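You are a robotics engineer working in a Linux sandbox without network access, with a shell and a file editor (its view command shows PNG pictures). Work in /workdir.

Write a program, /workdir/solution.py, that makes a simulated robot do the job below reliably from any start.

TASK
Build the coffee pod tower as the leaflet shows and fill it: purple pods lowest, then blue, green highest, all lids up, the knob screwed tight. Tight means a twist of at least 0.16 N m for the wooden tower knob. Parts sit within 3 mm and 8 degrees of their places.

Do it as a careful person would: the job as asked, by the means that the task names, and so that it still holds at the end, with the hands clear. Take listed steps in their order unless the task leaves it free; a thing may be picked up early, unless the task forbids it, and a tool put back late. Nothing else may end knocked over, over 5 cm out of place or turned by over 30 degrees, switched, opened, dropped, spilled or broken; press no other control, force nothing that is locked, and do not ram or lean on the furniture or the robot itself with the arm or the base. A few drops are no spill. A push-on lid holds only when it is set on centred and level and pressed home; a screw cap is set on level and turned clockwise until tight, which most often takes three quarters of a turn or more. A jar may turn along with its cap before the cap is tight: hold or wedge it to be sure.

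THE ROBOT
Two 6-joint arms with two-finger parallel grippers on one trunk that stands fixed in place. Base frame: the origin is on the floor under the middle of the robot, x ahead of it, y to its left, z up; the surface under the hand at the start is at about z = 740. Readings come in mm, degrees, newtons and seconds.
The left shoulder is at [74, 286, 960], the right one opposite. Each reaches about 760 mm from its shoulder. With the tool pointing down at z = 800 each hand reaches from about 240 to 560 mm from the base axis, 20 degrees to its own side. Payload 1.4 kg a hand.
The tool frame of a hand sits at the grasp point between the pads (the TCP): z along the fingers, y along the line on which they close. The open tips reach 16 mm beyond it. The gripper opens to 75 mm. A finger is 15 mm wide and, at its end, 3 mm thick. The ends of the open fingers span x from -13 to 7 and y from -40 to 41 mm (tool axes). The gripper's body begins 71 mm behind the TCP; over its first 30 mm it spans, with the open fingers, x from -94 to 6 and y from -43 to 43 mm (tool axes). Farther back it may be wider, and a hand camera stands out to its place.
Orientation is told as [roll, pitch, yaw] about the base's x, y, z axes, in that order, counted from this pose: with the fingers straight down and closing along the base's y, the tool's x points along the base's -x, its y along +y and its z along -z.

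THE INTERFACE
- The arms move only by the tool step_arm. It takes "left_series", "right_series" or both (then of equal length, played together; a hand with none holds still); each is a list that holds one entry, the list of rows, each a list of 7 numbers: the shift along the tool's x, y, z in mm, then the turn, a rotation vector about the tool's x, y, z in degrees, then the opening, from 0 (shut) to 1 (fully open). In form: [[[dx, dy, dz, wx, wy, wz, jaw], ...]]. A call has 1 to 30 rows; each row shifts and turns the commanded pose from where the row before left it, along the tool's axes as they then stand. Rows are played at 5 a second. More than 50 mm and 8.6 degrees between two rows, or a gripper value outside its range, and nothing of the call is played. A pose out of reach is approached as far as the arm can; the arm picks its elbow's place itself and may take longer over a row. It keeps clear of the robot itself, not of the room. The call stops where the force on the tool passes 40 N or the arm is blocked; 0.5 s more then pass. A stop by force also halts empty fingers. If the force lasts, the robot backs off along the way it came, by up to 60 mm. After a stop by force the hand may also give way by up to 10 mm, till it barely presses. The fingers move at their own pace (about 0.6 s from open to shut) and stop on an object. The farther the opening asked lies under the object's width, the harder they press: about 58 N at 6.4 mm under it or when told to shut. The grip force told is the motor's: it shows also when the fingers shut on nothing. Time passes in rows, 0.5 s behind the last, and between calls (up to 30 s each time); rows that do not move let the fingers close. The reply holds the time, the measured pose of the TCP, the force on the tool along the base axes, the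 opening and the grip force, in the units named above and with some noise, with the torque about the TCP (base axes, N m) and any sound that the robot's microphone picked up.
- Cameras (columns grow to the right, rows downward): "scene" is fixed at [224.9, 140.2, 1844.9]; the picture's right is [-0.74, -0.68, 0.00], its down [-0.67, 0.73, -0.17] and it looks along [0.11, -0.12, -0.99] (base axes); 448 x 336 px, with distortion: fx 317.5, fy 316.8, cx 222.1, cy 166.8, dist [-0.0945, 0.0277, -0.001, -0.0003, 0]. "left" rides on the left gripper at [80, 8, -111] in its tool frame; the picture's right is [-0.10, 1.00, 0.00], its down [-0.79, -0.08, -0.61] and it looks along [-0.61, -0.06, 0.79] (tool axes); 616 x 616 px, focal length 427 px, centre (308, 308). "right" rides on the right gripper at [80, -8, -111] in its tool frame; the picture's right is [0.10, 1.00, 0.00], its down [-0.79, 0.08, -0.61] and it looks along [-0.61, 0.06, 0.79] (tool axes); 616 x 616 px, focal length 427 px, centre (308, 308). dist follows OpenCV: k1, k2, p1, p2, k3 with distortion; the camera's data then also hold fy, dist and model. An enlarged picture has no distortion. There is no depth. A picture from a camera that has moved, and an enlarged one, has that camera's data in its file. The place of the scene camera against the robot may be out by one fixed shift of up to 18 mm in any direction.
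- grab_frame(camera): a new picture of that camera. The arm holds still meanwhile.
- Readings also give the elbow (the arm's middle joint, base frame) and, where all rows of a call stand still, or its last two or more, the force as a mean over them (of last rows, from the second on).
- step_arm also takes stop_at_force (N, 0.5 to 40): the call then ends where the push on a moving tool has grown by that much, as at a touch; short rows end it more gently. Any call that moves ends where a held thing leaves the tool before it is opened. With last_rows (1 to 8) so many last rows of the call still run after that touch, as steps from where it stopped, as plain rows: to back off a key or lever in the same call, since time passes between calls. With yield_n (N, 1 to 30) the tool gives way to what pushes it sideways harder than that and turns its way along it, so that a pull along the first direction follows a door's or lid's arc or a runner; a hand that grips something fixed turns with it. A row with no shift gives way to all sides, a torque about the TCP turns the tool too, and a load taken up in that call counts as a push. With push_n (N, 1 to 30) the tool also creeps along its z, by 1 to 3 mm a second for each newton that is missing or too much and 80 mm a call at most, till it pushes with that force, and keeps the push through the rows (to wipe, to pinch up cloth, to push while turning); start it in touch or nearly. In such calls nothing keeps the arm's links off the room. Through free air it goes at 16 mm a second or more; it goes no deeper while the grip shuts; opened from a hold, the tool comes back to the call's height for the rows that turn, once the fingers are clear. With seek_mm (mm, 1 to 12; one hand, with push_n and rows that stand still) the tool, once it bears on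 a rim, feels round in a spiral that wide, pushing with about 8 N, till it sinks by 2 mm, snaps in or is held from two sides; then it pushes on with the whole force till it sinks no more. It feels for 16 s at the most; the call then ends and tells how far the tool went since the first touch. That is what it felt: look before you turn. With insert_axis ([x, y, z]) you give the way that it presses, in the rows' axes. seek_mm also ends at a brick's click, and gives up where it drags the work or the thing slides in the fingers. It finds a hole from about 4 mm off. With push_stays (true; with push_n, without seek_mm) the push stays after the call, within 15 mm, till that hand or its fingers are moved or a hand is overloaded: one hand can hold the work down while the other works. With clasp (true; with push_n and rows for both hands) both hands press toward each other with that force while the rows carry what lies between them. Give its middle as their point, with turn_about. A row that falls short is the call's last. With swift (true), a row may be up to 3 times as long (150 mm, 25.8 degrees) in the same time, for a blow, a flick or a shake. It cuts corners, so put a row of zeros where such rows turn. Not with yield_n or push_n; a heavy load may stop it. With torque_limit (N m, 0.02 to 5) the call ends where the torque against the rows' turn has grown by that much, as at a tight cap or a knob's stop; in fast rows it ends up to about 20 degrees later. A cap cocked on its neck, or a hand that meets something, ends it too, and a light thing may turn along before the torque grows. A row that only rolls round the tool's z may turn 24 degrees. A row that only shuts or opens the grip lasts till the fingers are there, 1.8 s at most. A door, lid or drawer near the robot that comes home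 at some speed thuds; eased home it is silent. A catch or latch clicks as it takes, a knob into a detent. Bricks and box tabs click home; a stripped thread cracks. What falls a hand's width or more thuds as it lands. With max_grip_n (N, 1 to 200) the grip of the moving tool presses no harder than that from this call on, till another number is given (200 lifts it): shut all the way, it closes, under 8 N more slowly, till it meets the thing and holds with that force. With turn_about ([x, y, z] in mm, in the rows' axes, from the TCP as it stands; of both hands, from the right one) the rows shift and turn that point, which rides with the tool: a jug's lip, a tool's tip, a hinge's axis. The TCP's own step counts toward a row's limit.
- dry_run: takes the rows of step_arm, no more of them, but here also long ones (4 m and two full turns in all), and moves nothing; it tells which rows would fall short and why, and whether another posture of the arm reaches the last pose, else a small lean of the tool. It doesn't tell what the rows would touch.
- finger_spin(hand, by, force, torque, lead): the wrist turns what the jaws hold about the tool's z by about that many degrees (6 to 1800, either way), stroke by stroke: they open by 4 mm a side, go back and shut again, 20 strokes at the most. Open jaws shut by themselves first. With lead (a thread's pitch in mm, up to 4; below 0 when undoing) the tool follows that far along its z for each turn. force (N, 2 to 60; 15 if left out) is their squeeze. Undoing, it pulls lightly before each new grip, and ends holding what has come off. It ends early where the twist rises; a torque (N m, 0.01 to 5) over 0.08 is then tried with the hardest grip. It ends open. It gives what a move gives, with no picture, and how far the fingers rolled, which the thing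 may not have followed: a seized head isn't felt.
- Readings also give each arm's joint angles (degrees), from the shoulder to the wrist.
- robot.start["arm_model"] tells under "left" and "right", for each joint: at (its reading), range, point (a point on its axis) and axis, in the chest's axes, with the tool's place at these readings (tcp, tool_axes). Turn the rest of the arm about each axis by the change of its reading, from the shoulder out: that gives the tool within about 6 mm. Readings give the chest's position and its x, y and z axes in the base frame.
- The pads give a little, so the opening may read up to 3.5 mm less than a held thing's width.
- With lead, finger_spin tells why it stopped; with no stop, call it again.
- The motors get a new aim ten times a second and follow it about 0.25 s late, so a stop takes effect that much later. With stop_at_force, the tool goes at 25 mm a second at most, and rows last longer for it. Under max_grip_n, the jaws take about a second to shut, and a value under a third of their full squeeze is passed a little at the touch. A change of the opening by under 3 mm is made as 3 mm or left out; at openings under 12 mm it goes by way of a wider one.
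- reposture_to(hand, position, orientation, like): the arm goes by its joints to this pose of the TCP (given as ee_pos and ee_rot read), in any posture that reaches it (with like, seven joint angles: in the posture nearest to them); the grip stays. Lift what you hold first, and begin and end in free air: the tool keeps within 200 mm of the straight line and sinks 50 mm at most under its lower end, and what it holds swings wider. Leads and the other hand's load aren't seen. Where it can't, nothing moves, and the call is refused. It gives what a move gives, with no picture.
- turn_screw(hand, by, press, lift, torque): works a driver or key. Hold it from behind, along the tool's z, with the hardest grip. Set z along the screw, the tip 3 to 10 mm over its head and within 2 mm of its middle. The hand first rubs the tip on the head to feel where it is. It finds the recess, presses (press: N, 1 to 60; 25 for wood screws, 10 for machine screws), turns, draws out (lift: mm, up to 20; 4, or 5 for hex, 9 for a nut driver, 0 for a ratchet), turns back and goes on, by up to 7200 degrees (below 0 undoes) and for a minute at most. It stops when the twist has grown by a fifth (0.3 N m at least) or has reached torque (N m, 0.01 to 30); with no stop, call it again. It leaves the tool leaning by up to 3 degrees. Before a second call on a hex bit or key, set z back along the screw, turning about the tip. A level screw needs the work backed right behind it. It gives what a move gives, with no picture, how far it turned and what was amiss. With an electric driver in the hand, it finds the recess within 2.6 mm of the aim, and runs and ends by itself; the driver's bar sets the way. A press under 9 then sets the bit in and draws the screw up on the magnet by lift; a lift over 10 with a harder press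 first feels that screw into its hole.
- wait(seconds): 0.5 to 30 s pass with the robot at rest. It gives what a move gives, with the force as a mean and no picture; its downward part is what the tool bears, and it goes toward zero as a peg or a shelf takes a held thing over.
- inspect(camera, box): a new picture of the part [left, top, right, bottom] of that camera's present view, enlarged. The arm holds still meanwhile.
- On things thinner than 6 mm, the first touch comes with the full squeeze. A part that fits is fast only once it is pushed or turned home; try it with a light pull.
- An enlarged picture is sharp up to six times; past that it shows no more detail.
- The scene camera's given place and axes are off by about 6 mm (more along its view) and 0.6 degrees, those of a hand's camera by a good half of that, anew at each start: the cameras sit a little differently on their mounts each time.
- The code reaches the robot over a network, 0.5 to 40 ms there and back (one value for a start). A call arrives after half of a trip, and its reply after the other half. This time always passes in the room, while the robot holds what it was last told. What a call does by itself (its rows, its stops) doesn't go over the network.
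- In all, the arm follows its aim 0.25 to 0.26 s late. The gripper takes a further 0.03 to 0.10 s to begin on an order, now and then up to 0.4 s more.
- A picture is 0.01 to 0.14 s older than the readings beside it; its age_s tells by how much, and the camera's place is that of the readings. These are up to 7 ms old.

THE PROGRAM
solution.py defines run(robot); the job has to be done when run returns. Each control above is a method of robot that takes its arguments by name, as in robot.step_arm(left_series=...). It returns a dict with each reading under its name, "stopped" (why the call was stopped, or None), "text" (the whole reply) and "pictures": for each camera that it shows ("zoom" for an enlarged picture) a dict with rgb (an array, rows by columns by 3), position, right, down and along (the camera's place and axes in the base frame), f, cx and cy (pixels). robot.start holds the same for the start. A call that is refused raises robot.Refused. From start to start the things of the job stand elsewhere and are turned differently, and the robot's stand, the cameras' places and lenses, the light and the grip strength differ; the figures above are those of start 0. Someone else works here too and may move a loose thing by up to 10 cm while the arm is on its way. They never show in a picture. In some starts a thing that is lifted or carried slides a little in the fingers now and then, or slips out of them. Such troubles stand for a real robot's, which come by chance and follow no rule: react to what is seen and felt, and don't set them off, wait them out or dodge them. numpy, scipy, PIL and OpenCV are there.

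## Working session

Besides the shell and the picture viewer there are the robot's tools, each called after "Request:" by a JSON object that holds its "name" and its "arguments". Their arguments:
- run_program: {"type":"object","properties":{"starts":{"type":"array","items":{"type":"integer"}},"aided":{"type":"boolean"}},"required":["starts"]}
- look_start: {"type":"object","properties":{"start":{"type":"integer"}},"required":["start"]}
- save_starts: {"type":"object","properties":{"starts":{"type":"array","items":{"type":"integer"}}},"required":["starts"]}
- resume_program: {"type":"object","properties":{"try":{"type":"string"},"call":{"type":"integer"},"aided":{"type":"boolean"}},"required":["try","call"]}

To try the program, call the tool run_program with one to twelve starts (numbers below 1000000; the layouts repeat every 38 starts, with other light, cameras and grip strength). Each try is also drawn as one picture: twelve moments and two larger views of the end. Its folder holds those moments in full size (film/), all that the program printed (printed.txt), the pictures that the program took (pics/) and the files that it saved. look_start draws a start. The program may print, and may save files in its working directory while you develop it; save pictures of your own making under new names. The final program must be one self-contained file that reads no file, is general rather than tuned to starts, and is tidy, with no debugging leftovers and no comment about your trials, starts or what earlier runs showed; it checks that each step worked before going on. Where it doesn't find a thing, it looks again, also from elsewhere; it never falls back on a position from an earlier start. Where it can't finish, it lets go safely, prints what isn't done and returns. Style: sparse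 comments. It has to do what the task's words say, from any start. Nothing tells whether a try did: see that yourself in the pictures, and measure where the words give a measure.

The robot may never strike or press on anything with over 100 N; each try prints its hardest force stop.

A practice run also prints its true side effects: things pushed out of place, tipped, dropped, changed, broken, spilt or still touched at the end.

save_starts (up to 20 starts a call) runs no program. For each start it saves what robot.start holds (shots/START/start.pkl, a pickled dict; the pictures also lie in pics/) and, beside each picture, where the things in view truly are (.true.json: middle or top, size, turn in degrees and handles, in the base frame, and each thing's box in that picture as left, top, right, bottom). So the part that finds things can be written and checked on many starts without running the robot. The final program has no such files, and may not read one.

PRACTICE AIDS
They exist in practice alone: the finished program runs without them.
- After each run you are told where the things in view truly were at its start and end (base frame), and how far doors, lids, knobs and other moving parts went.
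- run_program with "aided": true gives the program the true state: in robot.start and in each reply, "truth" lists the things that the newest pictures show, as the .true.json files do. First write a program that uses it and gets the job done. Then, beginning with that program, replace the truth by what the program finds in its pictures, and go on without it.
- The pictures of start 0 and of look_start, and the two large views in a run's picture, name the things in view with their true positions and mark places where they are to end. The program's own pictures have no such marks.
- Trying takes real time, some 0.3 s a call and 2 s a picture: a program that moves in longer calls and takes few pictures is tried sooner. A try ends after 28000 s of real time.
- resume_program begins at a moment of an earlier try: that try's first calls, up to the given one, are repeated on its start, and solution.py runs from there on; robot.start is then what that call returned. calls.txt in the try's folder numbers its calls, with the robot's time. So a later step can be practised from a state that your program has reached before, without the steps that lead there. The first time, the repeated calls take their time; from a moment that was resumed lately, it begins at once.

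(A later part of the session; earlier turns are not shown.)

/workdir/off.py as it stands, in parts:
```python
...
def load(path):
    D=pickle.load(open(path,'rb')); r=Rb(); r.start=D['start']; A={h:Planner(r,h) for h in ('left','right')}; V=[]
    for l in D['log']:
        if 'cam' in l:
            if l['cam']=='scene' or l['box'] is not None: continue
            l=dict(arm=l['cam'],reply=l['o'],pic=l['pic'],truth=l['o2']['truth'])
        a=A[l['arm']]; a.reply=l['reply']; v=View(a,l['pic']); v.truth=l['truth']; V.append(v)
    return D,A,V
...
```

```bash
cd /workdir && tail -62 runs/017_start0/printed.txt | cut -c1-220; python - <<'E'
import pickle
for r in ('028_start2','028_start5'):
    LOG,ST=pickle.load(open(f'/workdir/runs/{r}/log.pkl','rb'))
    for k,l in list(enumerate(LOG))[-26:]:
        T={t['name']:t for t in l['truth']}
        print(r,k,l['n'],[(T[n].get('centre'),T[n].get('yaw'),T[n].get('foot_top_z')) for n in ('wooden tower knob','pod tower foot','brass collar') if n in T])
E
```

```text
best [332.  343.2 761.5  10.    0. ] 16.32317352294922 49.27517105920865
at washer t 342.8 p [332.2 343.1 760.6] err [ 0.2 -0.  -0.9] [-0.1  0.1 -0.2] F [ 1.3  0.3 -0.1] T [-0.01, -0.02, -0.01] open 44.2 0.2 None []
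grip t 346.1 p [331.  342.8 760. ] err [-1.  -0.4 -1.5] [-0.1  0.2 -0.1] F [-0.7  0.1  0.3] T [-0.02, 0.0, -0.02] open 24.8 16.2 None []
     {'name': 'brass collar', 'centre': [331.0, 343.0, 796.0], 'size': [26.0, 26.0, 8.0], 'yaw': -156.0, 'tilt': 0, 'foot_top_z': [792.0, 800.0]}
0 [-13.  -3.   7.   6.   6.   5.   4.   3.   2.   1.  -0.  -1.  -1.  -2.  -2.  -2.  -1.  -1.  -0.   1.   2.   3.   4.   5.   5.   6.   0. -10. -21. -32. -43. -54. -66. -47. -36. -24.]
-5 [-15.  -5.   3.   3.   4.   4.   5.   5.   6.   6.   6.   6.   6.   6.   6.   6.   6.   6.   6.   6.   6.   5.   5.   5.   4.   4.  -2. -12. -23. -34. -44. -55. -66. -47. -37. -26.]
-10 [-17.  -7.  -1.   0.   2.   4.   6.   7.   9.  10.  12.  13.  13.  14.  14.  14.  14.  13.  12.  11.   9.   8.   6.   4.   2.   1.  -4. -15. -25. -35. -45. -56. -66. -48. -38. -28.]
best [ 354.9   54.9  979.5 -120.     0. ] 60.0 3.7995369199332445
over t 362.6 p [355.6  54.9 987.5] err [ 0.7 -0.   2. ] [-0.2 -0.2  0. ] F [-0.8  1.4 -0.6] T [-0.02, -0.06, 0.02] open 24.8 16.6 None []
dz0 t 364.1 p [354.8  54.2 981.8] err [-0.1 -0.7  2.3] [-0.1 -0.   0. ] F [ 1.   0.9 -0.5] T [0.02, 0.01, -0.01] open 24.8 16.6 None []
dz-5 t 365.2 p [354.4  54.2 978.2] err [-0.5 -0.7  3.7] [-0.1 -0.1 -0.1] F [ 1.4 -1.7  3.4] T [0.01, 0.07, -0.02] open 24.8 16.6 None []
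dz-10 t 366.4 p [355.4  55.7 973.7] err [0.5 0.7 4.2] [ 0.4 -0.4  0. ] F [ 1.3 -0.4  0.4] T [0.04, 0.03, -0.01] open 24.8 16.1 None []
dz-15 t 367.5 p [355.9  55.9 968.3] err [1.  0.9 3.8] [ 0.4 -0.4  0. ] F [ 0.7 -1.6  0.8] T [0.03, 0.06, 0.01] open 24.8 16.4 None []
dz-20 t 368.7 p [355.6  55.4 963. ] err [0.7 0.5 3.5] [ 0.4 -0.4  0. ] F [ 0.6  0.  -0.2] T [0.02, 0.04, 0.01] open 24.8 16.0 None []
open t 369.8 p [355.6  54.9 961.3] err [ 0.7 -0.   1.8] [ 0.3 -0.3 -0.1] F [ 0.5 -1.5  0.9] T [0.0, 0.03, 0.02] open 43.6 0.1 None []
best [291.9 458.5 765.   30.    0. ] 23.462265014648438 47.77761407655874
at knob t 388.6 p [292.2 458.9 766.6] err [0.4 0.4 1.6] [ 0.  -0.1  0. ] F [1.  0.3 6.3] T [-0.1, -0.03, -0.04] open 55.4 0.1 None []
grip t 391.5 p [293.4 455.9 766.5] err [ 1.5 -2.6  1.4] [-0.8 -0.5  0.2] F [-1.5 -1.   5.5] T [-0.06, -0.1, 0.01] open 34.0 27.1 None []
[-13.  -3.   5.   4.   4.   3.   2.   1.  -0.  -1.  -2.  -3.  -4.  -4.  -4.  -4.  -4.  -3.  -2.  -1.  -0.   1.   2.   3.   4.   4.   0. -10. -21. -32. -43. -54. -66. -47. -36. -24.]
best [ 354.6   55.2  987.  -140.     0. ] 60.0 3.7302963709027317
over t 409.6 p [354.4  54.1 994. ] err [-0.2 -1.1  0.9] [ 0.2 -0.2 -0. ] F [ 2.  -1.4  2.1] T [-0.02, 0.07, -0.05] open 34.0 27.5 None []
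dz0 t 411.2 p [355.   53.5 989.1] err [ 0.4 -1.6  2.1] [ 0.  -0.2 -0. ] F [ 0.5 -0.9  0.6] T [0.0, 0.04, -0.01] open 34.0 27.4 None []
dz-3 t 412.1 p [354.9  54.2 984.9] err [ 0.3 -1.   0.9] [ 0.3 -0.2 -0. ] F [ 1.1 -0.6  1.2] T [0.03, 0.06, -0.03] open 34.0 27.3 None []
dz-6 t 413.1 p [354.8  54.3 984.4] err [ 0.2 -0.9  3.4] [ 0.2 -0.3 -0. ] F [-0.3 -0.9  2.2] T [0.02, -0.08, 0.0] open 34.0 27.2 None []
dz-9 t 414.0 p [354.7  54.5 983.9] err [ 0.1 -0.7  5.9] [-0.  -0.6 -0.1] F [ 0.8 -0.7  4.3] T [0.01, -0.05, 0.02] open 34.0 27.0 None []
dz-12 t 414.9 p [354.8  54.4 983.6] err [ 0.2 -0.7  8.6] [ 0.1 -0.6 -0. ] F [-0.8 -0.3  3.8] T [-0.05, -0.1, -0.06] open 34.0 27.1 None []
028_start2 130 1231 [([375.0, 191.0, 851.0], -108.0, [740.0, 962.0])]
028_start2 131 1252 [([375.0, 191.0, 851.0], -108.0, [740.0, 962.0])]
028_start2 132 1258 [([375.0, 191.0, 851.0], -108.0, [740.0, 962.0])]
028_start2 133 1274 [([375.0, 191.0, 851.0], -108.0, [740.0, 962.0])]
028_start2 134 1299 [([375.0, 191.0, 851.0], -108.0, [740.0, 962.0])]
028_start2 135 1305 [([375.0, 191.0, 851.0], -108.0, [740.0, 962.0])]
028_start2 136 1318 [([375.0, 191.0, 851.0], -108.0, [740.0, 962.0])]
028_start2 137 1337 [([375.0, 191.0, 851.0], -108.0, [740.0, 962.0])]
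028_start2 138 1350 [([375.0, 191.0, 851.0], -108.0, [740.0, 962.0])]
028_start2 139 1363 [([375.0, 191.0, 851.0], -108.0, [740.0, 962.0])]
028_start2 140 1372 [([375.0, 191.0, 851.0], -108.0, [740.0, 962.0])]
028_start2 141 1391 [([375.0, 191.0, 851.0], -108.0, [740.0, 962.0])]
028_start2 142 1405 [([375.0, 191.0, 851.0], -108.0, [740.0, 962.0])]
028_start2 143 1414 [([375.0, 191.0, 851.0], -108.0, [740.0, 962.0])]
028_start2 144 1426 [([375.0, 191.0, 851.0], -108.0, [740.0, 962.0])]
028_start2 145 1436 [([375.0, 191.0, 851.0], -108.0, [740.0, 962.0])]
028_start2 146 1451 [([375.0, 191.0, 851.0], -108.0, [740.0, 962.0])]
028_start2 147 1466 [([375.0, 191.0, 851.0], -108.0, [740.0, 962.0])]
028_start2 148 1484 [([375.0, 191.0, 851.0], -108.0, [740.0, 962.0])]
028_start2 149 1496 [([375.0, 191.0, 851.0], -108.0, [740.0, 962.0])]
028_start2 150 1509 [([375.0, 192.0, 851.0], -108.0, [740.0, 962.0])]
028_start2 151 1521 [([375.0, 192.0, 851.0], -108.0, [740.0, 962.0])]
028_start2 152 1538 [([375.0, 192.0, 851.0], -108.0, [740.0, 962.0])]
028_start2 153 1551 [([375.0, 192.0, 851.0], -108.0, [740.0, 962.0])]
028_start2 154 1563 [([375.0, 192.0, 851.0], -108.0, [740.0, 962.0])]
028_start2 155 1574 [([375.0, 192.0, 851.0], -108.0, [740.0, 962.0])]
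028_start5 134 1478 [([377.0, 44.0, 851.0], -129.0, [740.0, 962.0])]
028_start5 135 1484 [([377.0, 44.0, 851.0], -129.0, [740.0, 962.0])]
028_start5 136 1489 [([377.0, 44.0, 851.0], -129.0, [740.0, 962.0])]
028_start5 137 1505 [([377.0, 44.0, 851.0], -129.0, [740.0, 962.0])]
028_start5 138 1523 [([377.0, 44.0, 851.0], -129.0, [740.0, 962.0])]
028_start5 139 1529 [([377.0, 44.0, 851.0], -129.0, [740.0, 962.0])]
028_start5 140 1543 [([377.0, 44.0, 851.0], -129.0, [740.0, 962.0])]
028_start5 141 1559 [([377.0, 44.0, 851.0], -129.0, [740.0, 962.0])]
028_start5 142 1576 [([377.0, 44.0, 851.0], -129.0, [740.0, 962.0])]
028_start5 143 1590 [([377.0, 44.0, 851.0], -129.0, [740.0, 962.0])]
028_start5 144 1608 [([377.0, 44.0, 851.0], -129.0, [740.0, 962.0])]
028_start5 145 1620 [([377.0, 44.0, 851.0], -129.0, [740.0, 962.0])]
028_start5 146 1637 [([377.0, 44.0, 851.0], -129.0, [740.0, 962.0])]
028_start5 147 1649 [([377.0, 44.0, 851.0], -129.0, [740.0, 962.0])]
028_start5 148 1664 [([377.0, 44.0, 851.0], -129.0, [740.0, 962.0])]
028_start5 149 1683 [([377.0, 44.0, 851.0], -129.0, [740.0, 962.0])]
028_start5 150 1695 [([377.0, 44.0, 851.0], -129.0, [740.0, 962.0])]
028_start5 151 1711 [([377.0, 44.0, 851.0], -129.0, [740.0, 962.0])]
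028_start5 152 1722 [([377.0, 44.0, 851.0], -129.0, [740.0, 962.0])]
028_start5 153 1735 [([377.0, 44.0, 851.0], -129.0, [740.0, 962.0])]
028_start5 154 1749 [([377.0, 44.0, 851.0], -129.0, [740.0, 962.0])]
028_start5 155 1770 [([377.0, 44.0, 851.0], -129.0, [740.0, 962.0])]
028_start5 156 1787 [([377.0, 44.0, 851.0], -129.0, [740.0, 962.0])]
028_start5 157 1805 [([378.0, 46.0, 851.0], -131.0, [740.0, 962.0])]
028_start5 158 1818 [([381.0, 46.0, 851.0], -134.0, [740.0, 962.0])]
028_start5 159 1830 [([381.0, 46.0, 851.0], -134.0, [740.0, 962.0])]
```

```bash
cd /workdir && for r in 019 020; do echo == $r; tail -42 runs/${r}_start0/printed.txt | cut -c1-200; done; cat src/e9.py | head -50
```

```text
== 019
   -30 t 496.3 p [355.4  55.2 977.7] err [-0.4  0.3  2. ] [-0.1 -0.1  0.8] F [-3.1  1.9 -0.5] T [-0.01, 0.0, 0.11] open 34.0 27.5 None []
   -60 t 498.6 p [355.6  55.6 977.4] err [0.4 0.7 1.7] [ 0.  -0.3  0.6] F [-2.5  1.9 -0.5] T [-0.01, -0.04, 0.07] open 34.0 28.0 None []
grip4 t 510.6 p [356.5  57.2 976.9] err [0.2 1.  0.2] [ 0.1 -0.1 -0.1] F [ 0.2  0.5 -0.2] T [-0.06, -0.01, 0.01] open 34.0 27.8 None []
   30 t 512.7 p [355.7  56.5 977.1] err [-0.6  0.8  1.4] [0.1 0.1 0.7] F [ 1.2 -0.7  0. ] T [0.07, 0.06, 0.06] open 34.0 27.6 None []
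   0 t 514.9 p [356.3  56.6 977.1] err [0.2 1.4 1.4] [-0.1  0.1  0.4] F [ 1.2 -1.1  1.9] T [0.19, -0.09, 0.06] open 34.0 27.6 None []
   -30 t 517.0 p [355.8  55.8 977.1] err [0.  0.9 1.4] [-0.1  0.1  0.5] F [ 0.5 -2.2  1.3] T [0.05, -0.05, 0.05] open 34.0 26.7 None []
   -60 t 519.1 p [355.7  56.  977.2] err [0.5 1.1 1.5] [ 0.1 -0.1  0.6] F [ 1.8 -2.5  2.5] T [0.02, -0.04, 0.04] open 34.0 28.1 None []
grip5 t 528.9 p [356.4  56.7 977.3] err [0.1 0.6 0.6] [ 0.3 -0.2  0. ] F [ 1.8 -0.7 -0.6] T [0.04, 0.01, -0.04] open 34.0 28.3 None []
   30 t 531.1 p [356.4  57.1 977.1] err [0.1 1.5 1.4] [ 0.2 -0.   0.5] F [-5.1  3.8  0.2] T [-0.16, -0.07, 0.09] open 34.0 28.2 None []
   0 t 533.2 p [356.4  56.2 977.1] err [0.3 1.  1.4] [-0.1 -0.1  0.8] F [-1.8 -0.4  0.2] T [0.12, -0.08, 0.05] open 34.0 28.3 None []
   -30 t 535.3 p [355.9  55.7 977.3] err [0.2 0.8 1.6] [-0.1 -0.4  0.9] F [-2.8  0.6 -1. ] T [-0.16, 0.13, 0.07] open 34.0 27.8 None []
   -60 t 537.5 p [355.5  55.4 977.2] err [0.3 0.6 1.5] [-0.3 -0.4  0.8] F [ 2.6 -1.8  2.7] T [0.09, 0.17, 0.03] open 34.0 27.7 None []
grip6 t 549.5 p [355.7  57.2 975.7] err [-0.6  1.  -1. ] [0.2 0.4 0.1] F [-1.   0.3  1.2] T [-0.02, -0.03, 0.0] open 34.0 28.2 None []
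   30 t 551.7 p [355.7  57.4 975.4] err [-0.6  1.7 -0.3] [0.1 0.4 0.7] F [-5.6  2.8 -1.1] T [0.1, -0.14, 0.13] open 34.0 28.4 None []
   0 t 553.8 p [355.5  56.7 975.7] err [-0.7  1.5 -0. ] [0.2 0.1 0.9] F [ 1.5 -1.6  2.2] T [-0.05, 0.07, 0.06] open 34.0 28.5 None []
   -30 t 556.0 p [355.6  56.7 975.7] err [-0.2  1.8  0. ] [0.1 0.2 0.8] F [-1.4  0.2 -0.8] T [0.03, -0.14, 0.1] open 34.0 28.6 None []
   -60 t 558.1 p [355.7  56.2 975.3] err [ 0.5  1.4 -0.4] [ 0.1 -0.   1.1] F [-1.8  2.3  0.9] T [0.03, 0.02, 0.06] open 34.0 27.7 None []
grip7 t 568.6 p [355.9  57.2 977.5] err [-0.4  1.   0.8] [ 0.1 -0.2  0. ] F [-1.5  0.9  0.2] T [-0.02, -0.09, 0.01] open 34.0 27.7 None []
   30 t 570.8 p [355.7  56.8 977.7] err [-0.7  1.1  2. ] [ 0.  -0.2  0.9] F [ 0.5 -1.3  0.7] T [0.04, 0.04, 0.03] open 34.0 27.7 None []
   0 t 573.0 p [355.9  57.  977.3] err [-0.2  1.8  1.6] [-0.  -0.2  0.9] F [-3.5  2.9  0.2] T [-0.01, -0.07, 0.05] open 34.0 27.8 None []
   -30 t 575.1 p [355.2  56.  977.6] err [-0.5  1.1  1.9] [-0.1 -0.3  1. ] F [ 1.6 -1.2  2.3] T [-0.03, 0.04, 0.08] open 34.0 27.6 None []
   -60 t 577.3 p [355.4  55.9 977.5] err [0.2 1.1 1.8] [ 0.  -0.4  1. ] F [ 1.8 -1.6  1.5] T [0.06, 0.26, 0.02] open 34.0 27.8 None []
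grip8 t 589.3 p [356.4  56.7 977.5] err [0.1 0.6 0.8] [ 0.2  0.1 -0.1] F [1. 0. 1.] T [-0.01, 0.06, 0.0] open 34.0 26.8 None []
   30 t 591.4 p [356.8  56.6 977.5] err [0.4 1.  1.8] [-0.   0.1  0.7] F [-0.2 -0.6 -0.1] T [0.14, 0.07, 0.06] open 34.0 27.3 None []
   0 t 593.6 p [356.7  56.  977.3] err [0.6 0.8 1.6] [-0.1  0.1  0.6] F [-0.6 -2.1  2.7] T [0.23, -0.12, 0.04] open 34.0 26.9 None []
   -30 t 595.7 p [355.9  55.7 977. ] err [0.2 0.8 1.3] [-0.4 -0.2  0.8] F [ 0.3 -1.1  1.4] T [0.13, -0.13, 0.07] open 34.0 28.0 None []
   -60 t 597.9 p [355.5  54.6 977.2] err [ 0.2 -0.3  1.5] [ 0.1 -0.   0.8] F [-0.1 -1.   2.2] T [-0.04, -0.2, 0.06] open 34.0 28.0 None []
grip9 t 608.4 p [356.   57.4 976.7] err [-0.3  1.2 -0. ] [ 0.1 -0.1  0.3] F [ 0.  -0.5  0.8] T [0.04, -0.03, 0.0] open 34.0 27.6 None []
   30 t 610.5 p [355.4  57.3 976.5] err [-1.   1.6  0.8] [-0.1 -0.2  1. ] F [ 0.5 -0.3 -1.2] T [0.09, 0.01, 0.04] open 34.0 27.7 None []
   0 t 612.8 p [355.2  57.  976.8] err [-0.9  1.8  1.1] [-0.1 -0.3  1. ] F [ 2.9 -2.2  1.1] T [0.03, 0.08, 0.06] open 34.0 27.7 None []
   -30 t 614.9 p [355.3  56.5 976.2] err [-0.5  1.6  0.5] [-0.1 -0.2  0.7] F [-1.   1.6  0.4] T [-0.01, -0.03, 0.05] open 34.0 27.4 None []
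   -60 t 617.1 p [355.4  56.6 976.4] err [0.2 1.8 0.7] [-0.1 -0.4  0.8] F [-0.5  1.2 -0.5] T [-0.01, -0.04, 0.09] open 34.0 27.4 None []
grip10 t 629.2 p [356.1  56.6 976.1] err [-0.2  0.5 -0.6] [ 0.3  0.2 -0.1] F [ 0.8 -0.2  0.6] T [0.01, 0.02, 0.0] open 34.0 28.1 None []
   30 t 631.4 p [356.   56.7 976.1] err [-0.3  1.1  0.4] [0.5 0.1 0.7] F [ 0.7 -0.6 -0.7] T [0.07, 0.06, 0.05] open 34.0 27.9 None []
   0 t 633.5 p [355.8  55.8 976. ] err [-0.4  0.6  0.3] [0.3 0.1 0.4] F [ 3.2 -3.1  0.4] T [0.06, 0.0, 0.09] open 34.0 27.2 None []
   -30 t 635.7 p [355.7  56.  976. ] err [-0.   1.1  0.3] [ 0.3 -0.2  0.6] F [-0.6 -0.2  0.4] T [0.03, -0.32, 0.06] open 34.0 28.1 None []
   -60 t 637.8 p [355.2  55.4 975.6] err [-0.1  0.5 -0.1] [ 0.5 -0.2  0.9] F [-3.2  3.2  0.3] T [-0.11, -0.17, 0.04] open 34.0 27.7 None []
grip11 t 649.8 p [355.9  57.1 975.1] err [-0.4  0.9 -1.6] [ 0.1 -0.3  0.1] F [ 1.6 -1.1  0.2] T [0.21, 0.14, -0.03] open 34.0 28.3 None []
   30 t 652.0 p [356.5  57.6 975.2] err [ 0.1  1.9 -0.5] [-0.  -0.2  0.9] F [-1.4  0.7 -0.2] T [0.11, -0.07, 0.1] open 34.0 28.0 None []
   0 t 654.1 p [355.7  56.1 974.9] err [-0.5  0.9 -0.8] [ 0.2 -0.2  0.8] F [-3.7  2.9  0. ] T [-0.1, 0.0, 0.07] open 34.0 28.5 None []
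   -30 t 656.3 p [355.5  55.9 974.8] err [-0.3  1.  -0.9] [-0.1 -0.3  0.8] F [-0.2  0.3  0.7] T [-0.02, -0.07, 0.08] open 34.0 28.5 None []
   -60 t 658.5 p [356.1  56.3 975.1] err [ 0.9  1.5 -0.6] [-0.1 -0.3  0.9] F [ 3.4 -2.4  2.1] T [-0.01, 0.05, 0.04] open 34.0 28.1 None []
== 020
grip0 t 672.1 p [356.1  57.8 971.6] err [-0.2  1.6 -0.3] [ 0.  -0.1 -0.1] F [ 1.5 -0.1 -0.5] T [0.03, -0.02, 0.04] open 33.7 59.0 None []
    30 [0.16, 0.07, 0.05] [-0.  -0.1  0.8] None
    0 [0.03, -0.03, 0.07] [0.  0.  0.4] None
    -30 [-0.05, -0.06, 0.07] [ 0.  -0.1  0.7] None
    -60 [0.04, -0.03, 0.08] [-0.  -0.2  0.5] None
end t 680.9 p [356.4  57.5 971.3] err [1.2 2.6 0.4] [-0.  -0.2  0.5] F [ 0.8 -1.6 -0.3] T [0.04, -0.03, 0.08] open 33.7 58.1 None []
grip1 t 692.3 p [356.1  56.9 970.9] err [-0.2  0.8 -0.6] [0.3 0.3 0.2] F [-0.5 -0.4 -0.4] T [-0.03, 0.01, -0.03] open 33.7 58.1 None []
    30 [0.38, 0.12, 0.04] [0.4 0.3 0.9] None
    0 [0.02, -0.04, 0.1] [0.5 0.  0.9] None
    -30 [-0.04, -0.39, 0.08] [0.6 0.  1. ] None
    -60 [-0.12, -0.5, 0.09] [ 0.5 -0.3  0.7] None
end t 700.9 p [356.   56.3 970.3] err [ 0.7  1.4 -0.2] [ 0.5 -0.3  0.7] F [-2.1  0.1  0.5] T [-0.12, -0.5, 0.09] open 33.7 58.1 None []
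grip2 t 712.8 p [356.1  57.5 973.1] err [-0.2  1.3  1.9] [ 0.  -0.2 -0.1] F [ 0.3  0.1 -0.4] T [0.13, 0.1, 0.03] open 33.7 57.5 None []
    30 [0.09, -0.06, 0.08] [-0.  -0.2  0.5] None
    0 [-0.02, -0.04, 0.03] [-0.  -0.2  0.6] None
    -30 [0.01, 0.0, 0.08] [-0.1 -0.3  0.6] None
    -60 [-0.06, 0.11, 0.05] [-0.4 -0.3  0.7] None
end t 721.4 p [355.7  56.6 972.9] err [0.5 1.8 2.7] [-0.4 -0.3  0.7] F [ 2.9 -1.7  2. ] T [-0.06, 0.11, 0.05] open 33.7 58.2 None []
grip3 t 731.5 p [355.4  56.7 971.9] err [-0.9  0.5  1. ] [ 0.1 -0.1 -0.1] F [-1.6  1.4 -0.2] T [-0.09, -0.01, -0.04] open 33.7 57.9 None []
    30 [0.15, 0.11, 0.1] [-0.   0.   0.6] None
    0 [0.03, -0.08, 0.07] [0.1 0.1 0.8] None
    -30 [0.18, -0.28, 0.11] [-0.   0.   0.9] None
    -60 [0.02, -0.03, 0.0] [-0.1 -0.2  0.9] None
end t 740.3 p [355.7  56.4 971.4] err [0.5 1.6 1.5] [-0.1 -0.2  0.9] F [-0.3  1.2 -0.6] T [0.02, -0.03, 0.0] open 33.7 57.7 None []
grip4 t 751.1 p [355.7  57.3 971.6] err [-0.6  1.1  1. ] [0.1 0.1 0.1] F [-0.3 -0.1  0. ] T [0.01, -0.03, 0.01] open 33.7 58.5 None []
    30 [0.02, -0.01, 0.01] [0.1 0.  1.1] None
    0 [0.21, -0.18, 0.04] [0.1 0.  1.1] None
    -30 [0.0, -0.23, 0.06] [ 0.2 -0.1  1.1] None
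    -60 [-0.06, 0.0, 0.04] [ 0.2 -0.4  0.7] None
end t 759.7 p [355.4  56.4 971.3] err [0.1 1.5 1.7] [ 0.2 -0.4  0.7] F [ 2.6 -1.9  0.3] T [-0.06, 0.0, 0.04] open 33.7 58.5 None []
grip5 t 770.4 p [356.4  57.2 969.9] err [ 0.1  1.  -0.3] [ 0.  -0.2  0.1] F [-0.2 -0.4  0.4] T [-0.02, -0.03, -0.03] open 33.7 57.5 None []
    30 [0.14, 0.05, 0.07] [-0.1 -0.2  0.8] None
    0 [0.03, 0.06, 0.03] [-0.1 -0.3  1. ] None
    -30 [0.05, -0.09, -0.01] [-0.2 -0.2  0.9] None
    -60 [0.08, -0.03, 0.16] [-0.1 -0.2  1.7] None
end t 779.0 p [355.8  56.  969.6] err [0.6 1.1 0.4] [-0.1 -0.2  1.7] F [-0.5 -1.1 -0.2] T [0.08, -0.03, 0.16] open 33.7 57.8 None []
grip6 t 788.9 p [356.1  57.5 970.6] err [-0.2  1.3  0.7] [ 0.1 -0.1  0. ] F [-2.7  1.4 -0.2] T [-0.31, -0.2, -0.1] open 33.7 58.1 None []
    30 [-0.22, 0.05, -0.16] [0. 0. 0.] stopped in row 8 (left hand): the torque grew by the amount asked; the commanded pose is now the measured one
end t 792.5 p [355.3  56.5 970.4] err [0. 0. 0.] [0. 0. 0.] F [-0.5  1.6  0.9] T [-0.22, 0.05, -0.16] open 33.3 58.0 stopped in row 8 (left hand): the torque grew by the amount asked; the commanded po
def work(self):
    note = self.robot.note
    def get():
        self.search('tier'); targets = self.places('tier')
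        plan = min((self.plan(t, targets) for t in self.loose if t.kind == 'tier'), key=lambda p: p.cost); self.take(plan); return True
    self.persist(get)
    arm = next(a for a in self.arms if a.load); foot = self.tower[0]
    cost, stance, target = self.landing(arm, arm.load, self.places('tier')); entry = self.entry(target)
    hover = lifted(stance, entry + 22); side = heading(stance[3] + 90); out = heading(stance[3])
    def measure(s, tag):
        self.move(arm, s); arm.trim(1.5, True, 3); v = self.look(arm); p, R = arm.tool()
        held, _, share = v.follow(v.things[-1], (3, 3, 3, 2, 2, 2), (9, 7, 4, 3, 2)); v.hide(held.skin()); n, e = v.post(foot, 756)
        tr = [(t['name'][-4:], t['centre'], t['yaw'], t['tilt']) for t in v.log['truth'] if 'foot' in t['name'] or t['centre'][2] > 900]
        print(tag, 'n', n.round(3).tolist(), 'e %.2f' % e, 'held', held.p.round(2).tolist(), 'in hand', held.seen_from(p, R).p.round(2).tolist(), deg(held.R[:2, 2]), '%.1f' % (bearing(held.R[:, 0]) % 90), round(share, 2), tr)
        arm.load = held.seen_from(p, R); return n, e
    M = []
    for d in (0, 80, 0, -80, 0):
        try: M.append(measure(hover + [*(d * side), 0, 0], f'shift {d}'))
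        except Trouble as t: print(d, t)
    for tw in (50, 0, -40, 0):
        s = lifted(stances(target.p, arm.load.p, stance[3] + tw, -40), entry + 22)
        if arm.reach(s) > 3:
            try: measure(s, f'twist {tw}')
            except Trouble as t: print(tw, t)
    shift = at(np.linalg.lstsq(np.array([n[:2] for n, e in M]), np.array([e for n, e in M]), rcond=None)[0], 0); print('shift', shift, 'out', shift @ out)
    trials = [(0, 0, 0), (-2.5, 0, 0), (0, 2.5, 0), (0, 0, 5), (2.5, 0, 0), (-2, -2, -4), (0, 0, 0)]
    for i, (a, b, yaw) in enumerate(trials):
        n, e = measure(hover + [*shift, 0, 0], 'before')
        p, R = arm.tool(); R = spin(deg(np.cross(R @ arm.load.R[:, 2], UP))) @ R
        R = turn(2, rad(yaw + wrap(bearing(target.R[:, 0]) - bearing(R @ arm.load.R[:, 0]), 90))) @ R
        p = target.p + shift + n * (e - n @ shift) + a * out + b * side - R @ arm.load.p
        note('TRIAL', a, b, yaw)
        arm.go(p + (entry + 22) * UP, R); arm.sink(p + (entry + 4) * UP, R); arm.trim()
        left = arm.sink(p + (entry - 9) * UP, R, push=4)
        if left < 5:
            left = arm.slide(p[2] + entry - 45, 4)
            if left < 3: left = arm.slide(p[2] + (entry - 100 if i < len(trials) - 1 else -.5), 15) + 1000
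        print('trial', a, b, yaw, 'left', round(left, 1), 'goal moved', (arm.tool(arm.goal)[0] - p) @ out, (arm.tool(arm.goal)[0] - p) @ side, 'at', (arm.tool()[0] - p) @ out, (arm.tool()[0] - p) @ side)
        if i < len(trials) - 1:
            g, R = arm.tool(arm.goal)
            while arm.tool()[0][2] < p[2] + entry + 8:
                g = g + 12 * UP + at(arm.force(), 0) / 6; arm.steer(at(g, arm.tool()[0][2]), R, .3); arm.go(g, R, 8)
    load, arm.load = arm.load, None; arm.grip(56); g, R = arm.tool(arm.goal); arm.go(at(g, p[2] + entry + 22), R)
    self.confirm(arm, target)
Job.work = work
```

```bash
cd /workdir && f=runs/028_start3/spy.txt; sed -n '/STATE 1 /,/STATE 2 /p' $f | cut -c1-230 | tail -22; echo ......; sed -n '/STATE 8 /,/STATE 11 /p' $f | cut -c1-230 | tail -42; echo .....;  sed -n '/STATE 29 /,/STATE 30 /p' $f | cut -c1-230
```

```text
153 step_arm l rows 2 [ -6.4   2.9 -11.    0.1  -5.    0.3] jaw 0.59  t 267.7 F [5.8, -3.3, 1.3] T 0.01 open 44.1 0.1 p [533.3  82.8 900.6] 
154 step_arm l rows 1 [0. 0. 0. 0. 0. 0.] jaw 0.59  t 268.4 F [2.8, -0.2, -0.1] T 0.04 open 44.1 0.1 p [533.4  82.8 899.7] 
155 grab_frame l rows 0  jaw 0.00 {'camera': 'left'}
## view 40 [-24.5 522.8 905.    0.  -25. ]
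##    follow <foot [600.5  55.2 738.9] lean 0.1 yaw -0.1> moved [0.9 0.8 0.6] seen 1.00 share 0.89
156 step_arm l rows 6 [-35.    1.2  20.4   0.2 -15.2   0.6] jaw 0.59  t 270.4 F [-2.1, 0.9, -0.7] T 0.03 open 44.1 0.2 p [571.   67.4 899.3] 
157 step_arm l rows 1 [-2.8  0.4 -1.8 -0.  -0.4  0. ] jaw 0.59  t 271.1 F [6.0, -1.8, 0.3] T 0.03 open 44.1 0.0 p [571.9  65.9 903.8] 
158 step_arm l rows 1 [-0.6  1.1 -0.4 -0.  -0.1 -0.1] jaw 0.59  t 271.9 F [0.4, -1.1, 0.0] T 0.0 open 44.1 0.1 p [573.2  68.4 903.7] 
159 step_arm l rows 3 [-22.7   0.4  19.4   0.   -0.1   0. ] jaw 0.59  t 273.0 F [-5.9, 1.9, -0.7] T 0.02 open 44.1 0.0 p [600.8  55.9 910.4] 
160 step_arm l rows 2 [0. 0. 0. 0. 0. 0.] jaw 0.00 {'max_grip_n': 200} t 274.1 F [-3.1, 0.0, 0.6] T 0.24 open 12.0 49.9 p [601.3  55.4 911.1] 
161 step_arm l rows 2 [0. 0. 0. 0. 0. 0.] jaw 0.00 {'max_grip_n': 200} t 275.0 F [-2.4, -0.1, -0.4] T 0.18 open 12.0 49.8 p [601.3  55.4 911.1] 
162 step_arm l rows 5 [-23.1  -1.6 -26.3  -0.   -0.    0. ] jaw 0.00  t 276.5 F [1.8, -0.9, -5.4] T -0.04 open 9.9 50.2 p [588.4  60.8 913.5] 
163 step_arm l rows 1 [-15.1  -0.7  -7.3   0.2  -2.6   0.3] jaw 0.00  t 277.2 F [-2.7, 1.2, -6.6] T -0.01 open 9.9 49.9 p [588.8  60.6 913.8] 
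164 step_arm l rows 1 [-15.1  -0.6  -7.2   0.1  -2.5   0.2] jaw 0.00  t 277.9 F [5.9, -2.6, -7.2] T -0.07 open 9.9 49.6 p [589.4  59.8 915.4] 
165 step_arm l rows 1 [-14.3  -0.3  -6.7   0.1  -2.5   0.1] jaw 0.00  t 278.6 F [-2.5, 0.7, -12.5] T -0.01 open 9.9 50.1 p [589.9  60.8 915.7] 
166 step_arm l rows 1 [-14.4  -1.   -6.5  -0.   -2.5   0.2] jaw 0.00  t 279.3 F [0.2, -0.5, -13.7] T 0.04 open 9.9 49.3 p [590.1  60.9 916.6] 
167 step_arm l rows 4 [  9.9 -20.1 -30.1   1.4  -2.1   1.1] jaw 0.00  t 281.1 F [-1.0, 0.1, -2.4] T 0.06 open 9.9 50.3 p [548.   62.6 911.9] ['stopped in row 4 (left hand): the arm was blocked; the commanded pose is now the measur
168 step_arm l rows 2 [0. 0. 0. 0. 0. 0.] jaw 0.59  t 282.2 F [-0.2, 0.8, -0.6] T -0.01 open 43.9 0.1 p [550.   61.3 915.3] 
169 step_arm l rows 2 [ 3.9  0.3  5.2 -0.1 -5.8  0.1] jaw 0.59  t 283.3 F [5.7, -2.6, 0.5] T -0.01 open 43.9 0.1 p [551.2  61.8 907.7] 
170 step_arm l rows 5 [ 58.2  -0.5 -38.7  -0.3  15.2  -0.7] jaw 0.59  t 284.8 F [-2.7, 1.4, -0.8] T -0.05 open 43.9 0.0 p [488.3  90.4 906.6] 
## ! carry_foot Trouble('stopped in row 4 (left hand): the arm was blocked; the commanded pose is now the measured one')
## STATE 2 tower 0 call 170 t 284.8 cpu 86
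......
## STATE 8 tower 5 call 433 t 559.5 cpu 105
## > add (purple pod)
## > search (purple pod)
## > relay ((<purple pod [ 568.8 -263.3  743.4] lean 0.5 yaw 0.1>), (<pod [453.   56.2 760. ] lean 0.0 yaw 0.0>))
## < relay (plan(4.8 right <purple pod [ 568.8 -263.3  743.4] lean 0.5 yaw 0.1> [  4.1 507.7 785.7   5.9 -20. ]), <purple pod [ 406. -100.  744.] lean 0.0 yaw 0.1>)
## > take (plan(4.8 right <purple pod [ 568.8 -263.3  743.4] lean 0.5 yaw 0.1> [  4.1 507.7 785.7   5.9 -20. ]))
434 step_arm r rows 2 [0. 0. 0. 0. 0. 0.] jaw 0.85 {'max_grip_n': 200} t 561.6 F [-1.4, -0.3, -0.7] T 0.0 open 64.2 0.1 p [404.7  96.1 838.5] 
## ! take Trouble('a pose is out of reach')
## ! add Trouble('a pose is out of reach')
## STATE 9 tower 5 call 434 t 561.6 cpu 110
## > add (purple pod)
## > search (purple pod)
## > relay ((<purple pod [ 568.8 -263.3  743.4] lean 0.5 yaw 0.1>), (<pod [453.   56.2 760. ] lean 0.0 yaw 0.0>))
## < relay (plan(4.9 right <purple pod [ 568.8 -263.3  743.4] lean 0.5 yaw 0.1> [  4.3 508.3 785.7 -44.3 -20. ]), <purple pod [ 406. -100.  744.] lean 0.0 yaw 0.1>)
## > take (plan(4.9 right <purple pod [ 568.8 -263.3  743.4] lean 0.5 yaw 0.1> [  4.3 508.3 785.7 -44.3 -20. ]))
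435 step_arm r rows 2 [0. 0. 0. 0. 0. 0.] jaw 0.85 {'max_grip_n': 200} t 567.5 F [-1.6, -1.3, -0.3] T 0.01 open 64.2 0.0 p [404.8  96.2 838.7] 
## ! take Trouble('a pose is out of reach')
## ! add Trouble('a pose is out of reach')
## STATE 10 tower 5 call 435 t 567.5 cpu 114
## > add (purple pod)
## > search (purple pod)
## > relay ((<purple pod [ 568.8 -263.3  743.4] lean 0.5 yaw 0.1>), (<pod [453.   56.2 760. ] lean 0.0 yaw 0.0>))
## < relay (plan(4.9 right <purple pod [ 568.8 -263.3  743.4] lean 0.5 yaw 0.1> [  4.  508.1 785.7  36.  -20. ]), <purple pod [ 406. -100.  744.] lean 0.0 yaw 0.1>)
## > take (plan(4.9 right <purple pod [ 568.8 -263.3  743.4] lean 0.5 yaw 0.1> [  4.  508.1 785.7  36.  -20. ]))
436 step_arm r rows 2 [0. 0. 0. 0. 0. 0.] jaw 0.85 {'max_grip_n': 200} t 573.2 F [-1.0, -0.3, -0.4] T 0.03 open 64.2 0.1 p [404.9  96.2 838.8] 
## ! take Trouble('a pose is out of reach')
## ! add Trouble('a pose is out of reach')
## STATE 11 tower 5 call 436 t 573.2 cpu 120
.....
## STATE 29 tower 21 call 1363 t 1491.1 cpu 175
## > tighten ()
1364 step_arm l rows 2 [0. 0. 0. 0. 0. 0.] jaw 0.67 {'max_grip_n': 200} t 1492.3 F [-1.7, 0.3, -0.1] T 0.03 open 50.0 0.0 p [ 403.4   50.3 1008.3] 
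## ! tighten Trouble('a pose is out of reach')
## STATE 30 tower 21 call 1364 t 1492.3 cpu 175
```

```bash
cd /workdir && for s in 2 5 7; do echo == $s; sed -n '/> carry_foot/,/STATE/p' runs/028_start$s/spy.txt | grep "jaw 0.00  t" | cut -c1-170 | awk '{$2="";$3="";print}' | head -24; done; echo == 3; sed -n '/STATE 2 /,/STATE 3 /p' runs/028_start3/spy.txt | grep "jaw 0.00  t" | cut -c1-170 | awk '{$2="";$3="";print}'
```

```text
== 2
186   rows 5 [-19.8 -1.6 -28.9 -0. 0. -0. ] jaw 0.00 t 310.3 F [-2.5, 1.2, -11.4] T 0.01 open 9.9 53.5 p [525. 181.8 911. ]
187   rows 1 [-17. -1.4 -7.6 0.1 -3.3 -0. ] jaw 0.00 t 311.1 F [-5.7, 1.0, -12.4] T -0.02 open 9.9 52.3 p [525.2 181.7 911. ]
188   rows 1 [-17.2 -1.4 -7.5 0.1 -3.2 0.1] jaw 0.00 t 311.8 F [-3.3, 0.1, -14.1] T 0.06 open 9.9 52.7 p [524. 181.5 912.4]
189   rows 1 [-17.6 -1.1 -6.5 0.1 -3.4 0.1] jaw 0.00 t 312.6 F [-6.3, 1.4, -13.6] T 0.01 open 9.9 53.4 p [526.9 180. 916.8]
190   rows 1 [-15.1 -0.6 -5.4 0.1 -3.1 0.1] jaw 0.00 t 313.3 F [2.1, -0.3, -14.6] T -0.02 open 9.9 52.6 p [532.3 175.9 929.7]
191   rows 5 [ 20.4 -6.7 -28.2 0.6 -1.4 0.6] jaw 0.00 t 314.9 F [7.3, -0.3, -12.0] T -0.08 open 9.9 53.0 p [495. 182.3 933.9]
192   rows 5 [ 22.3 -9.5 -27.6 0.8 -0.9 0.8] jaw 0.00 t 316.4 F [1.3, -0.9, -13.4] T -0.05 open 9.9 52.9 p [457.2 183.1 939.1]
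193   rows 5 [ 24.8 -9.5 -27.1 0.9 -0.5 0.8] jaw 0.00 t 318.0 F [3.5, 0.1, -12.5] T 0.0 open 9.9 53.3 p [418.9 185.3 941.6]
194   rows 5 [ 26.2 -10.4 -27.2 1.2 -0.1 0.9] jaw 0.00 t 319.5 F [4.1, -0.9, -12.1] T -0.02 open 9.9 53.1 p [379.8 189.3 942. ]
195   rows 1 [-0.1 -0.3 1.8 0. -0. 0.1] jaw 0.00 t 320.2 F [-0.1, 0.8, -13.3] T -0.02 open 9.9 53.3 p [379.7 188.2 942. ]
196   rows 1 [-0.1 0.4 1.7 -0. -0. 0. ] jaw 0.00 t 321.0 F [-0.2, -0.4, -12.3] T -0.04 open 9.9 53.0 p [380.1 188.2 942.2]
197   rows 1 [ 0.2 0.3 1.6 -0. -0. 0. ] jaw 0.00 t 321.7 F [-2.5, 0.8, -12.7] T -0.05 open 9.9 52.9 p [381.2 187.6 941.6]
198   rows 5 [10.1 0.6 10.1 -0. -0. 0. ] jaw 0.00 t 323.3 F [-1.1, 0.3, -12.9] T -0.02 open 9.9 52.8 p [381.4 188.2 928.8]
199   rows 5 [10.1 0.6 10.1 -0. -0. 0. ] jaw 0.00 t 324.8 F [-1.1, 0.4, -9.6] T 0.01 open 9.9 53.1 p [381.6 187.4 916.4]
200   rows 3 [22.1 0.7 6.1 -0.1 3.3 -0.1] jaw 0.00 t 326.0 F [0.2, 0.2, -6.2] T 0.0 open 9.9 53.6 p [384.9 186.6 914.5]
201   rows 1 [34. 0.7 1. -0.2 6.6 -0.2] jaw 0.00 t 326.7 F [1.7, 0.0, -1.7] T -0.03 open 9.9 52.8 p [385.6 186.5 913.3]
202   rows 1 [33.4 0.7 1.3 -0.2 6.6 -0.2] jaw 0.00 t 327.5 F [4.2, -0.4, 1.7] T -0.12 open 9.9 53.5 p [386.3 187. 912.4]
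== 5
195   rows 5 [-22.8 1.7 -26.4 -0. 0. 0. ] jaw 0.00 t 316.7 F [-3.0, 1.5, -7.8] T 0.05 open 12.9 53.9 p [522.9 62.9 915.7]
196   rows 1 [-16.3 2.3 -4.9 -0.4 -2.8 -0. ] jaw 0.00 t 317.4 F [-4.4, 1.1, -10.2] T 0.03 open 12.9 53.8 p [524. 62.9 914.1]
197   rows 1 [-16.7 2.1 -6. -0.3 -3.2 0.1] jaw 0.00 t 318.1 F [-0.7, 0.3, -11.6] T -0.04 open 12.6 54.0 p [525.2 64.8 915.3]
198   rows 1 [-16.6 0.9 -5.4 -0.1 -3.1 -0.1] jaw 0.00 t 318.9 F [-3.7, 2.0, -14.1] T 0.03 open 12.6 54.3 p [526. 63.7 914.9]
199   rows 1 [-16.5 1.2 -5.8 -0.2 -2.9 -0. ] jaw 0.00 t 319.6 F [3.3, -2.1, -13.6] T 0.0 open 12.6 53.7 p [528.3 63.3 916. ]
200   rows 5 [ 7.4 -21.8 -32.3 1.8 -2.3 1.1] jaw 0.00 t 321.1 F [4.2, -2.3, -12.7] T 0.14 open 10.1 54.6 p [493.2 62.7 927.4]
201   rows 5 [ 12.3 -25.8 -29.5 2.5 -1.6 1.4] jaw 0.00 t 322.6 F [4.4, -2.1, -12.4] T 0.0 open 9.8 53.8 p [453.1 58.8 936.4]
202   rows 5 [ 15.7 -27.2 -26.6 2.6 -0.9 1.4] jaw 0.00 t 324.1 F [2.4, -0.6, -11.6] T 0.04 open 9.8 53.7 p [413.8 56.5 940. ]
203   rows 5 [ 16.9 -29.7 -25.3 3. -0.5 1.8] jaw 0.00 t 325.6 F [3.7, -1.5, -11.5] T -0.04 open 9.8 53.9 p [373. 53.4 940.7]
204   rows 5 [10.9 -0.8 9. 0. -0. -0. ] jaw 0.00 t 327.2 F [0.1, 0.0, -12.1] T 0.01 open 9.8 54.7 p [372.6 53. 933.6]
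205   rows 5 [10.9 -0.8 9.1 0. -0. -0. ] jaw 0.00 t 328.7 F [1.1, -1.3, -9.1] T 0.01 open 9.8 54.2 p [372.1 52.3 920.8]
206   rows 3 [24.5 -1.1 7. 0.2 3.5 0.1] jaw 0.00 t 329.8 F [2.5, -1.9, -4.6] T 0.01 open 9.8 53.5 p [374. 50.6 918.9]
207   rows 1 [37.9 -1.5 3.7 0.3 6.9 0.2] jaw 0.00 t 330.5 F [-2.8, 1.8, -1.0] T 0.01 open 9.8 53.6 p [373.2 49.9 917. ]
208   rows 1 [37. -1.5 4.2 0.3 6.9 0.2] jaw 0.00 t 331.2 F [-0.5, -2.0, 1.6] T 0.04 open 9.8 53.6 p [376.2 49.4 914.4]
== 7
134   rows 5 [-22.7 0.5 -26.9 0. 0. 0. ] jaw 0.00 t 269.9 F [0.8, -0.1, -10.9] T -0.01 open 9.8 55.3 p [349.3 174.4 906.2]
135   rows 1 [-22.4 0.2 -7.9 -0.1 -4.2 -0.1] jaw 0.00 t 270.6 F [1.9, 0.0, -14.5] T -0.01 open 9.8 55.6 p [349.9 174.7 912. ]
136   rows 1 [-20.7 -0.2 -5.4 0. -4.3 -0. ] jaw 0.00 t 271.4 F [3.4, -2.3, -11.3] T 0.08 open 9.8 55.0 p [355.2 172.2 924.2]
137   rows 1 [-13.8 -0.3 -0.9 -0.1 -2.8 0. ] jaw 0.00 t 272.1 F [3.0, 0.0, -13.2] T -0.07 open 9.8 54.9 p [359.4 168.8 928.6]
138   rows 1 [-10. 0.5 -0.5 -0. -2.1 0. ] jaw 0.00 t 272.8 F [4.0, -2.6, -12.0] T 0.01 open 9.8 55.6 p [364.6 167.5 933.2]
139   rows 3 [ 6.8 -18.7 -16. 2.3 -1.1 1.6] jaw 0.00 t 273.9 F [3.2, -1.7, -12.6] T 0.01 open 9.8 55.5 p [343. 159.2 937.5]
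140   rows 3 [ 9.2 -19.5 -15.2 2.5 -0.5 1.9] jaw 0.00 t 275.1 F [1.8, -0.4, -12.2] T 0.06 open 9.8 55.1 p [319.7 153.2 937.8]
141   rows 1 [-2. 0. -0.1 -0.1 -0.5 0. ] jaw 0.00 t 275.9 F [1.4, -0.4, -14.7] T 0.0 open 9.8 55.1 p [319.5 152.5 938.7]
142   rows 1 [-1.5 0.6 0.3 -0.1 -0.3 -0. ] jaw 0.00 t 276.6 F [0.7, -1.1, -13.2] T -0.02 open 9.8 55.0 p [320.1 153.5 938.9]
143   rows 1 [-1.4 -0.2 0.3 0. -0.4 0.1] jaw 0.00 t 277.3 F [0.2, 0.7, -14.2] T 0.01 open 9.8 55.0 p [320.5 153.1 939.2]
144   rows 5 [10.8 -0.3 9.3 0. -0. -0. ] jaw 0.00 t 278.8 F [0.1, 0.4, -13.5] T 0.0 open 9.8 55.1 p [320.8 152.7 929. ]
145   rows 5 [10.9 -0.3 9.3 0. -0. -0. ] jaw 0.00 t 280.3 F [-0.1, 0.6, -12.1] T -0.01 open 9.8 55.2 p [320.9 152.2 915.3]
146   rows 3 [21.9 -0.4 5.6 0.1 3.3 -0.1] jaw 0.00 t 281.4 F [1.2, -0.4, -8.0] T 0.0 open 9.8 55.2 p [325.3 150. 912. ]
147   rows 1 [32.9 -0.5 0.6 0.1 6.5 -0.2] jaw 0.00 t 282.1 F [-1.2, 0.3, -5.5] T 0.1 open 9.8 55.0 p [325.6 149.6 910.7]
148   rows 1 [32.3 -0.5 0.9 0.1 6.5 -0.2] jaw 0.00 t 282.9 F [2.8, -1.5, -0.9] T 0.01 open 9.8 54.6 p [324.8 149.1 909.8]
164   rows 5 [-22.7 0.4 -26.9 -0. 0. 0. ] jaw 0.00 t 299.8 F [-0.4, 0.0, -12.8] T -0.02 open 9.8 55.2 p [314.8 155.6 907.2]
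165   rows 1 [-21.6 0.5 -7.9 -0.1 -4.3 -0.1] jaw 0.00 t 300.6 F [1.1, -0.6, -15.9] T -0.06 open 9.8 55.7 p [315. 155.8 913. ]
166   rows 1 [-20. 0.2 -4.8 -0.1 -3.7 0.1] jaw 0.00 t 301.5 F [3.6, -2.2, -12.1] T 0.0 open 9.8 54.9 p [321.3 152.3 925.5]
167   rows 1 [-12.5 0. -1.2 -0. -2.8 -0.1] jaw 0.00 t 302.2 F [-0.1, 1.3, -15.2] T -0.01 open 9.8 55.0 p [324.6 150.4 928.8]
168   rows 1 [-9.7 -0.1 -0.9 -0.1 -2.2 0. ] jaw 0.00 t 302.9 F [1.4, 0.1, -13.4] T 0.02 open 9.8 54.8 p [327.9 147.7 933.8]
169   rows 2 [ 4.7 0.6 -12.4 -0.1 -1.1 0. ] jaw 0.00 t 303.9 F [4.5, -2.1, -11.9] T -0.04 open 9.8 55.1 p [318.5 153.5 938. ]
170   rows 1 [-2.3 0.4 0.3 0. -0.7 0.1] jaw 0.00 t 304.6 F [0.6, -0.2, -12.9] T 0.03 open 9.8 55.0 p [318.9 154.5 937.9]
171   rows 1 [-2.4 -0.3 0.5 0.1 -0.5 0.1] jaw 0.00 t 305.4 F [-1.2, 0.8, -12.8] T -0.02 open 9.8 55.1 p [319.4 153.6 938.5]
172   rows 1 [-1.8 -0.1 0.4 -0.1 -0.4 0. ] jaw 0.00 t 306.2 F [-2.2, 0.5, -13.8] T 0.02 open 9.8 55.0 p [320.5 153.7 938.4]
== 3
187   rows 5 [-22. -1.6 -27.3 -0. 0. -0. ] jaw 0.00 t 300.3 F [-4.4, 1.4, -10.1] T -0.04 open 9.9 50.4 p [532.3 71.2 918.8]
188   rows 1 [-13.8 -0.5 -4.6 -0. -2.7 -0. ] jaw 0.00 t 301.1 F [-6.8, 2.9, -8.4] T -0.02 open 9.9 49.4 p [533.5 70.5 919.1]
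189   rows 1 [-13.4 -0.5 -4.9 -0.1 -2.8 -0. ] jaw 0.00 t 301.9 F [-4.2, 2.3, -8.7] T -0.06 open 9.9 49.2 p [533.6 70.3 919.8]
190   rows 1 [-13.3 -0.4 -4.6 0. -2.7 0. ] jaw 0.00 t 302.6 F [5.2, -2.9, -7.4] T 0.01 open 9.9 50.3 p [533.9 71.1 921.4]
191   rows 1 [-12.8 -0.9 -3.7 0.1 -2.5 0.1] jaw 0.00 t 303.3 F [-1.2, 1.7, -10.0] T -0.01 open 9.9 49.8 p [533.8 70.7 921. ]
192   rows 4 [ 9. -21.1 -25. 1.7 -2.1 1.3] jaw 0.00 t 304.6 F [2.5, -2.1, -13.0] T -0.01 open 9.9 50.1 p [503.8 66.5 920.7]
193   rows 4 [ 10.2 -23.3 -26.5 2.2 -1.4 1.6] jaw 0.00 t 305.9 F [2.9, -1.9, -13.2] T -0.02 open 9.9 50.1 p [466.9 62.7 929.4]
194   rows 4 [ 12.1 -24.1 -22.7 2.4 -1.2 1.6] jaw 0.00 t 307.2 F [2.3, -1.3, -12.8] T -0.04 open 9.9 50.4 p [433.2 58.1 935.3]
195   rows 4 [ 14.5 -25.6 -20.7 2.6 -0.5 1.7] jaw 0.00 t 308.5 F [3.2, -2.6, -13.1] T -0.01 open 9.9 49.5 p [397.6 55.3 937.5]
196   rows 1 [-3.1 -0. 1.1 0. -0.4 -0. ] jaw 0.00 t 309.2 F [1.8, -1.0, -14.4] T 0.0 open 9.9 49.8 p [398. 54.2 938.4]
197   rows 1 [-2.3 0.3 1.1 -0. -0.3 -0.1] jaw 0.00 t 310.0 F [-2.3, 3.0, -15.0] T -0.01 open 9.9 49.7 p [400.9 51.7 941.8]
198   rows 1 [ 0.6 0.6 1. -0. 0.2 -0.1] jaw 0.00 t 310.7 F [-1.0, 0.0, -13.3] T 0.0 open 9.9 50.4 p [401.3 52.6 941.5]
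199   rows 5 [10.8 0.6 9.3 0. -0. -0. ] jaw 0.00 t 312.2 F [0.3, -0.6, -11.7] T -0.04 open 9.9 50.0 p [402.2 52.5 931. ]
200   rows 5 [10.8 0.6 9.3 0. -0. -0. ] jaw 0.00 t 313.7 F [-0.9, 1.0, -9.3] T -0.03 open 9.9 49.9 p [402.8 52.3 919.1]
201   rows 3 [22.8 0.8 6.9 -0.1 3.1 -0.1] jaw 0.00 t 314.8 F [-2.2, 0.9, -5.9] T -0.06 open 9.9 50.4 p [403.9 50.6 917.1]
202   rows 1 [34.6 1. 3.4 -0.2 6.1 -0.2] jaw 0.00 t 315.5 F [1.8, -0.1, -1.8] T -0.13 open 9.9 49.8 p [404.1 49.6 915.5]
203   rows 1 [33.9 0.9 3.8 -0.2 6.1 -0.2] jaw 0.00 t 316.2 F [1.6, -0.9, 4.3] T -0.05 open 9.9 49.9 p [403.6 49.9 914.1]
```

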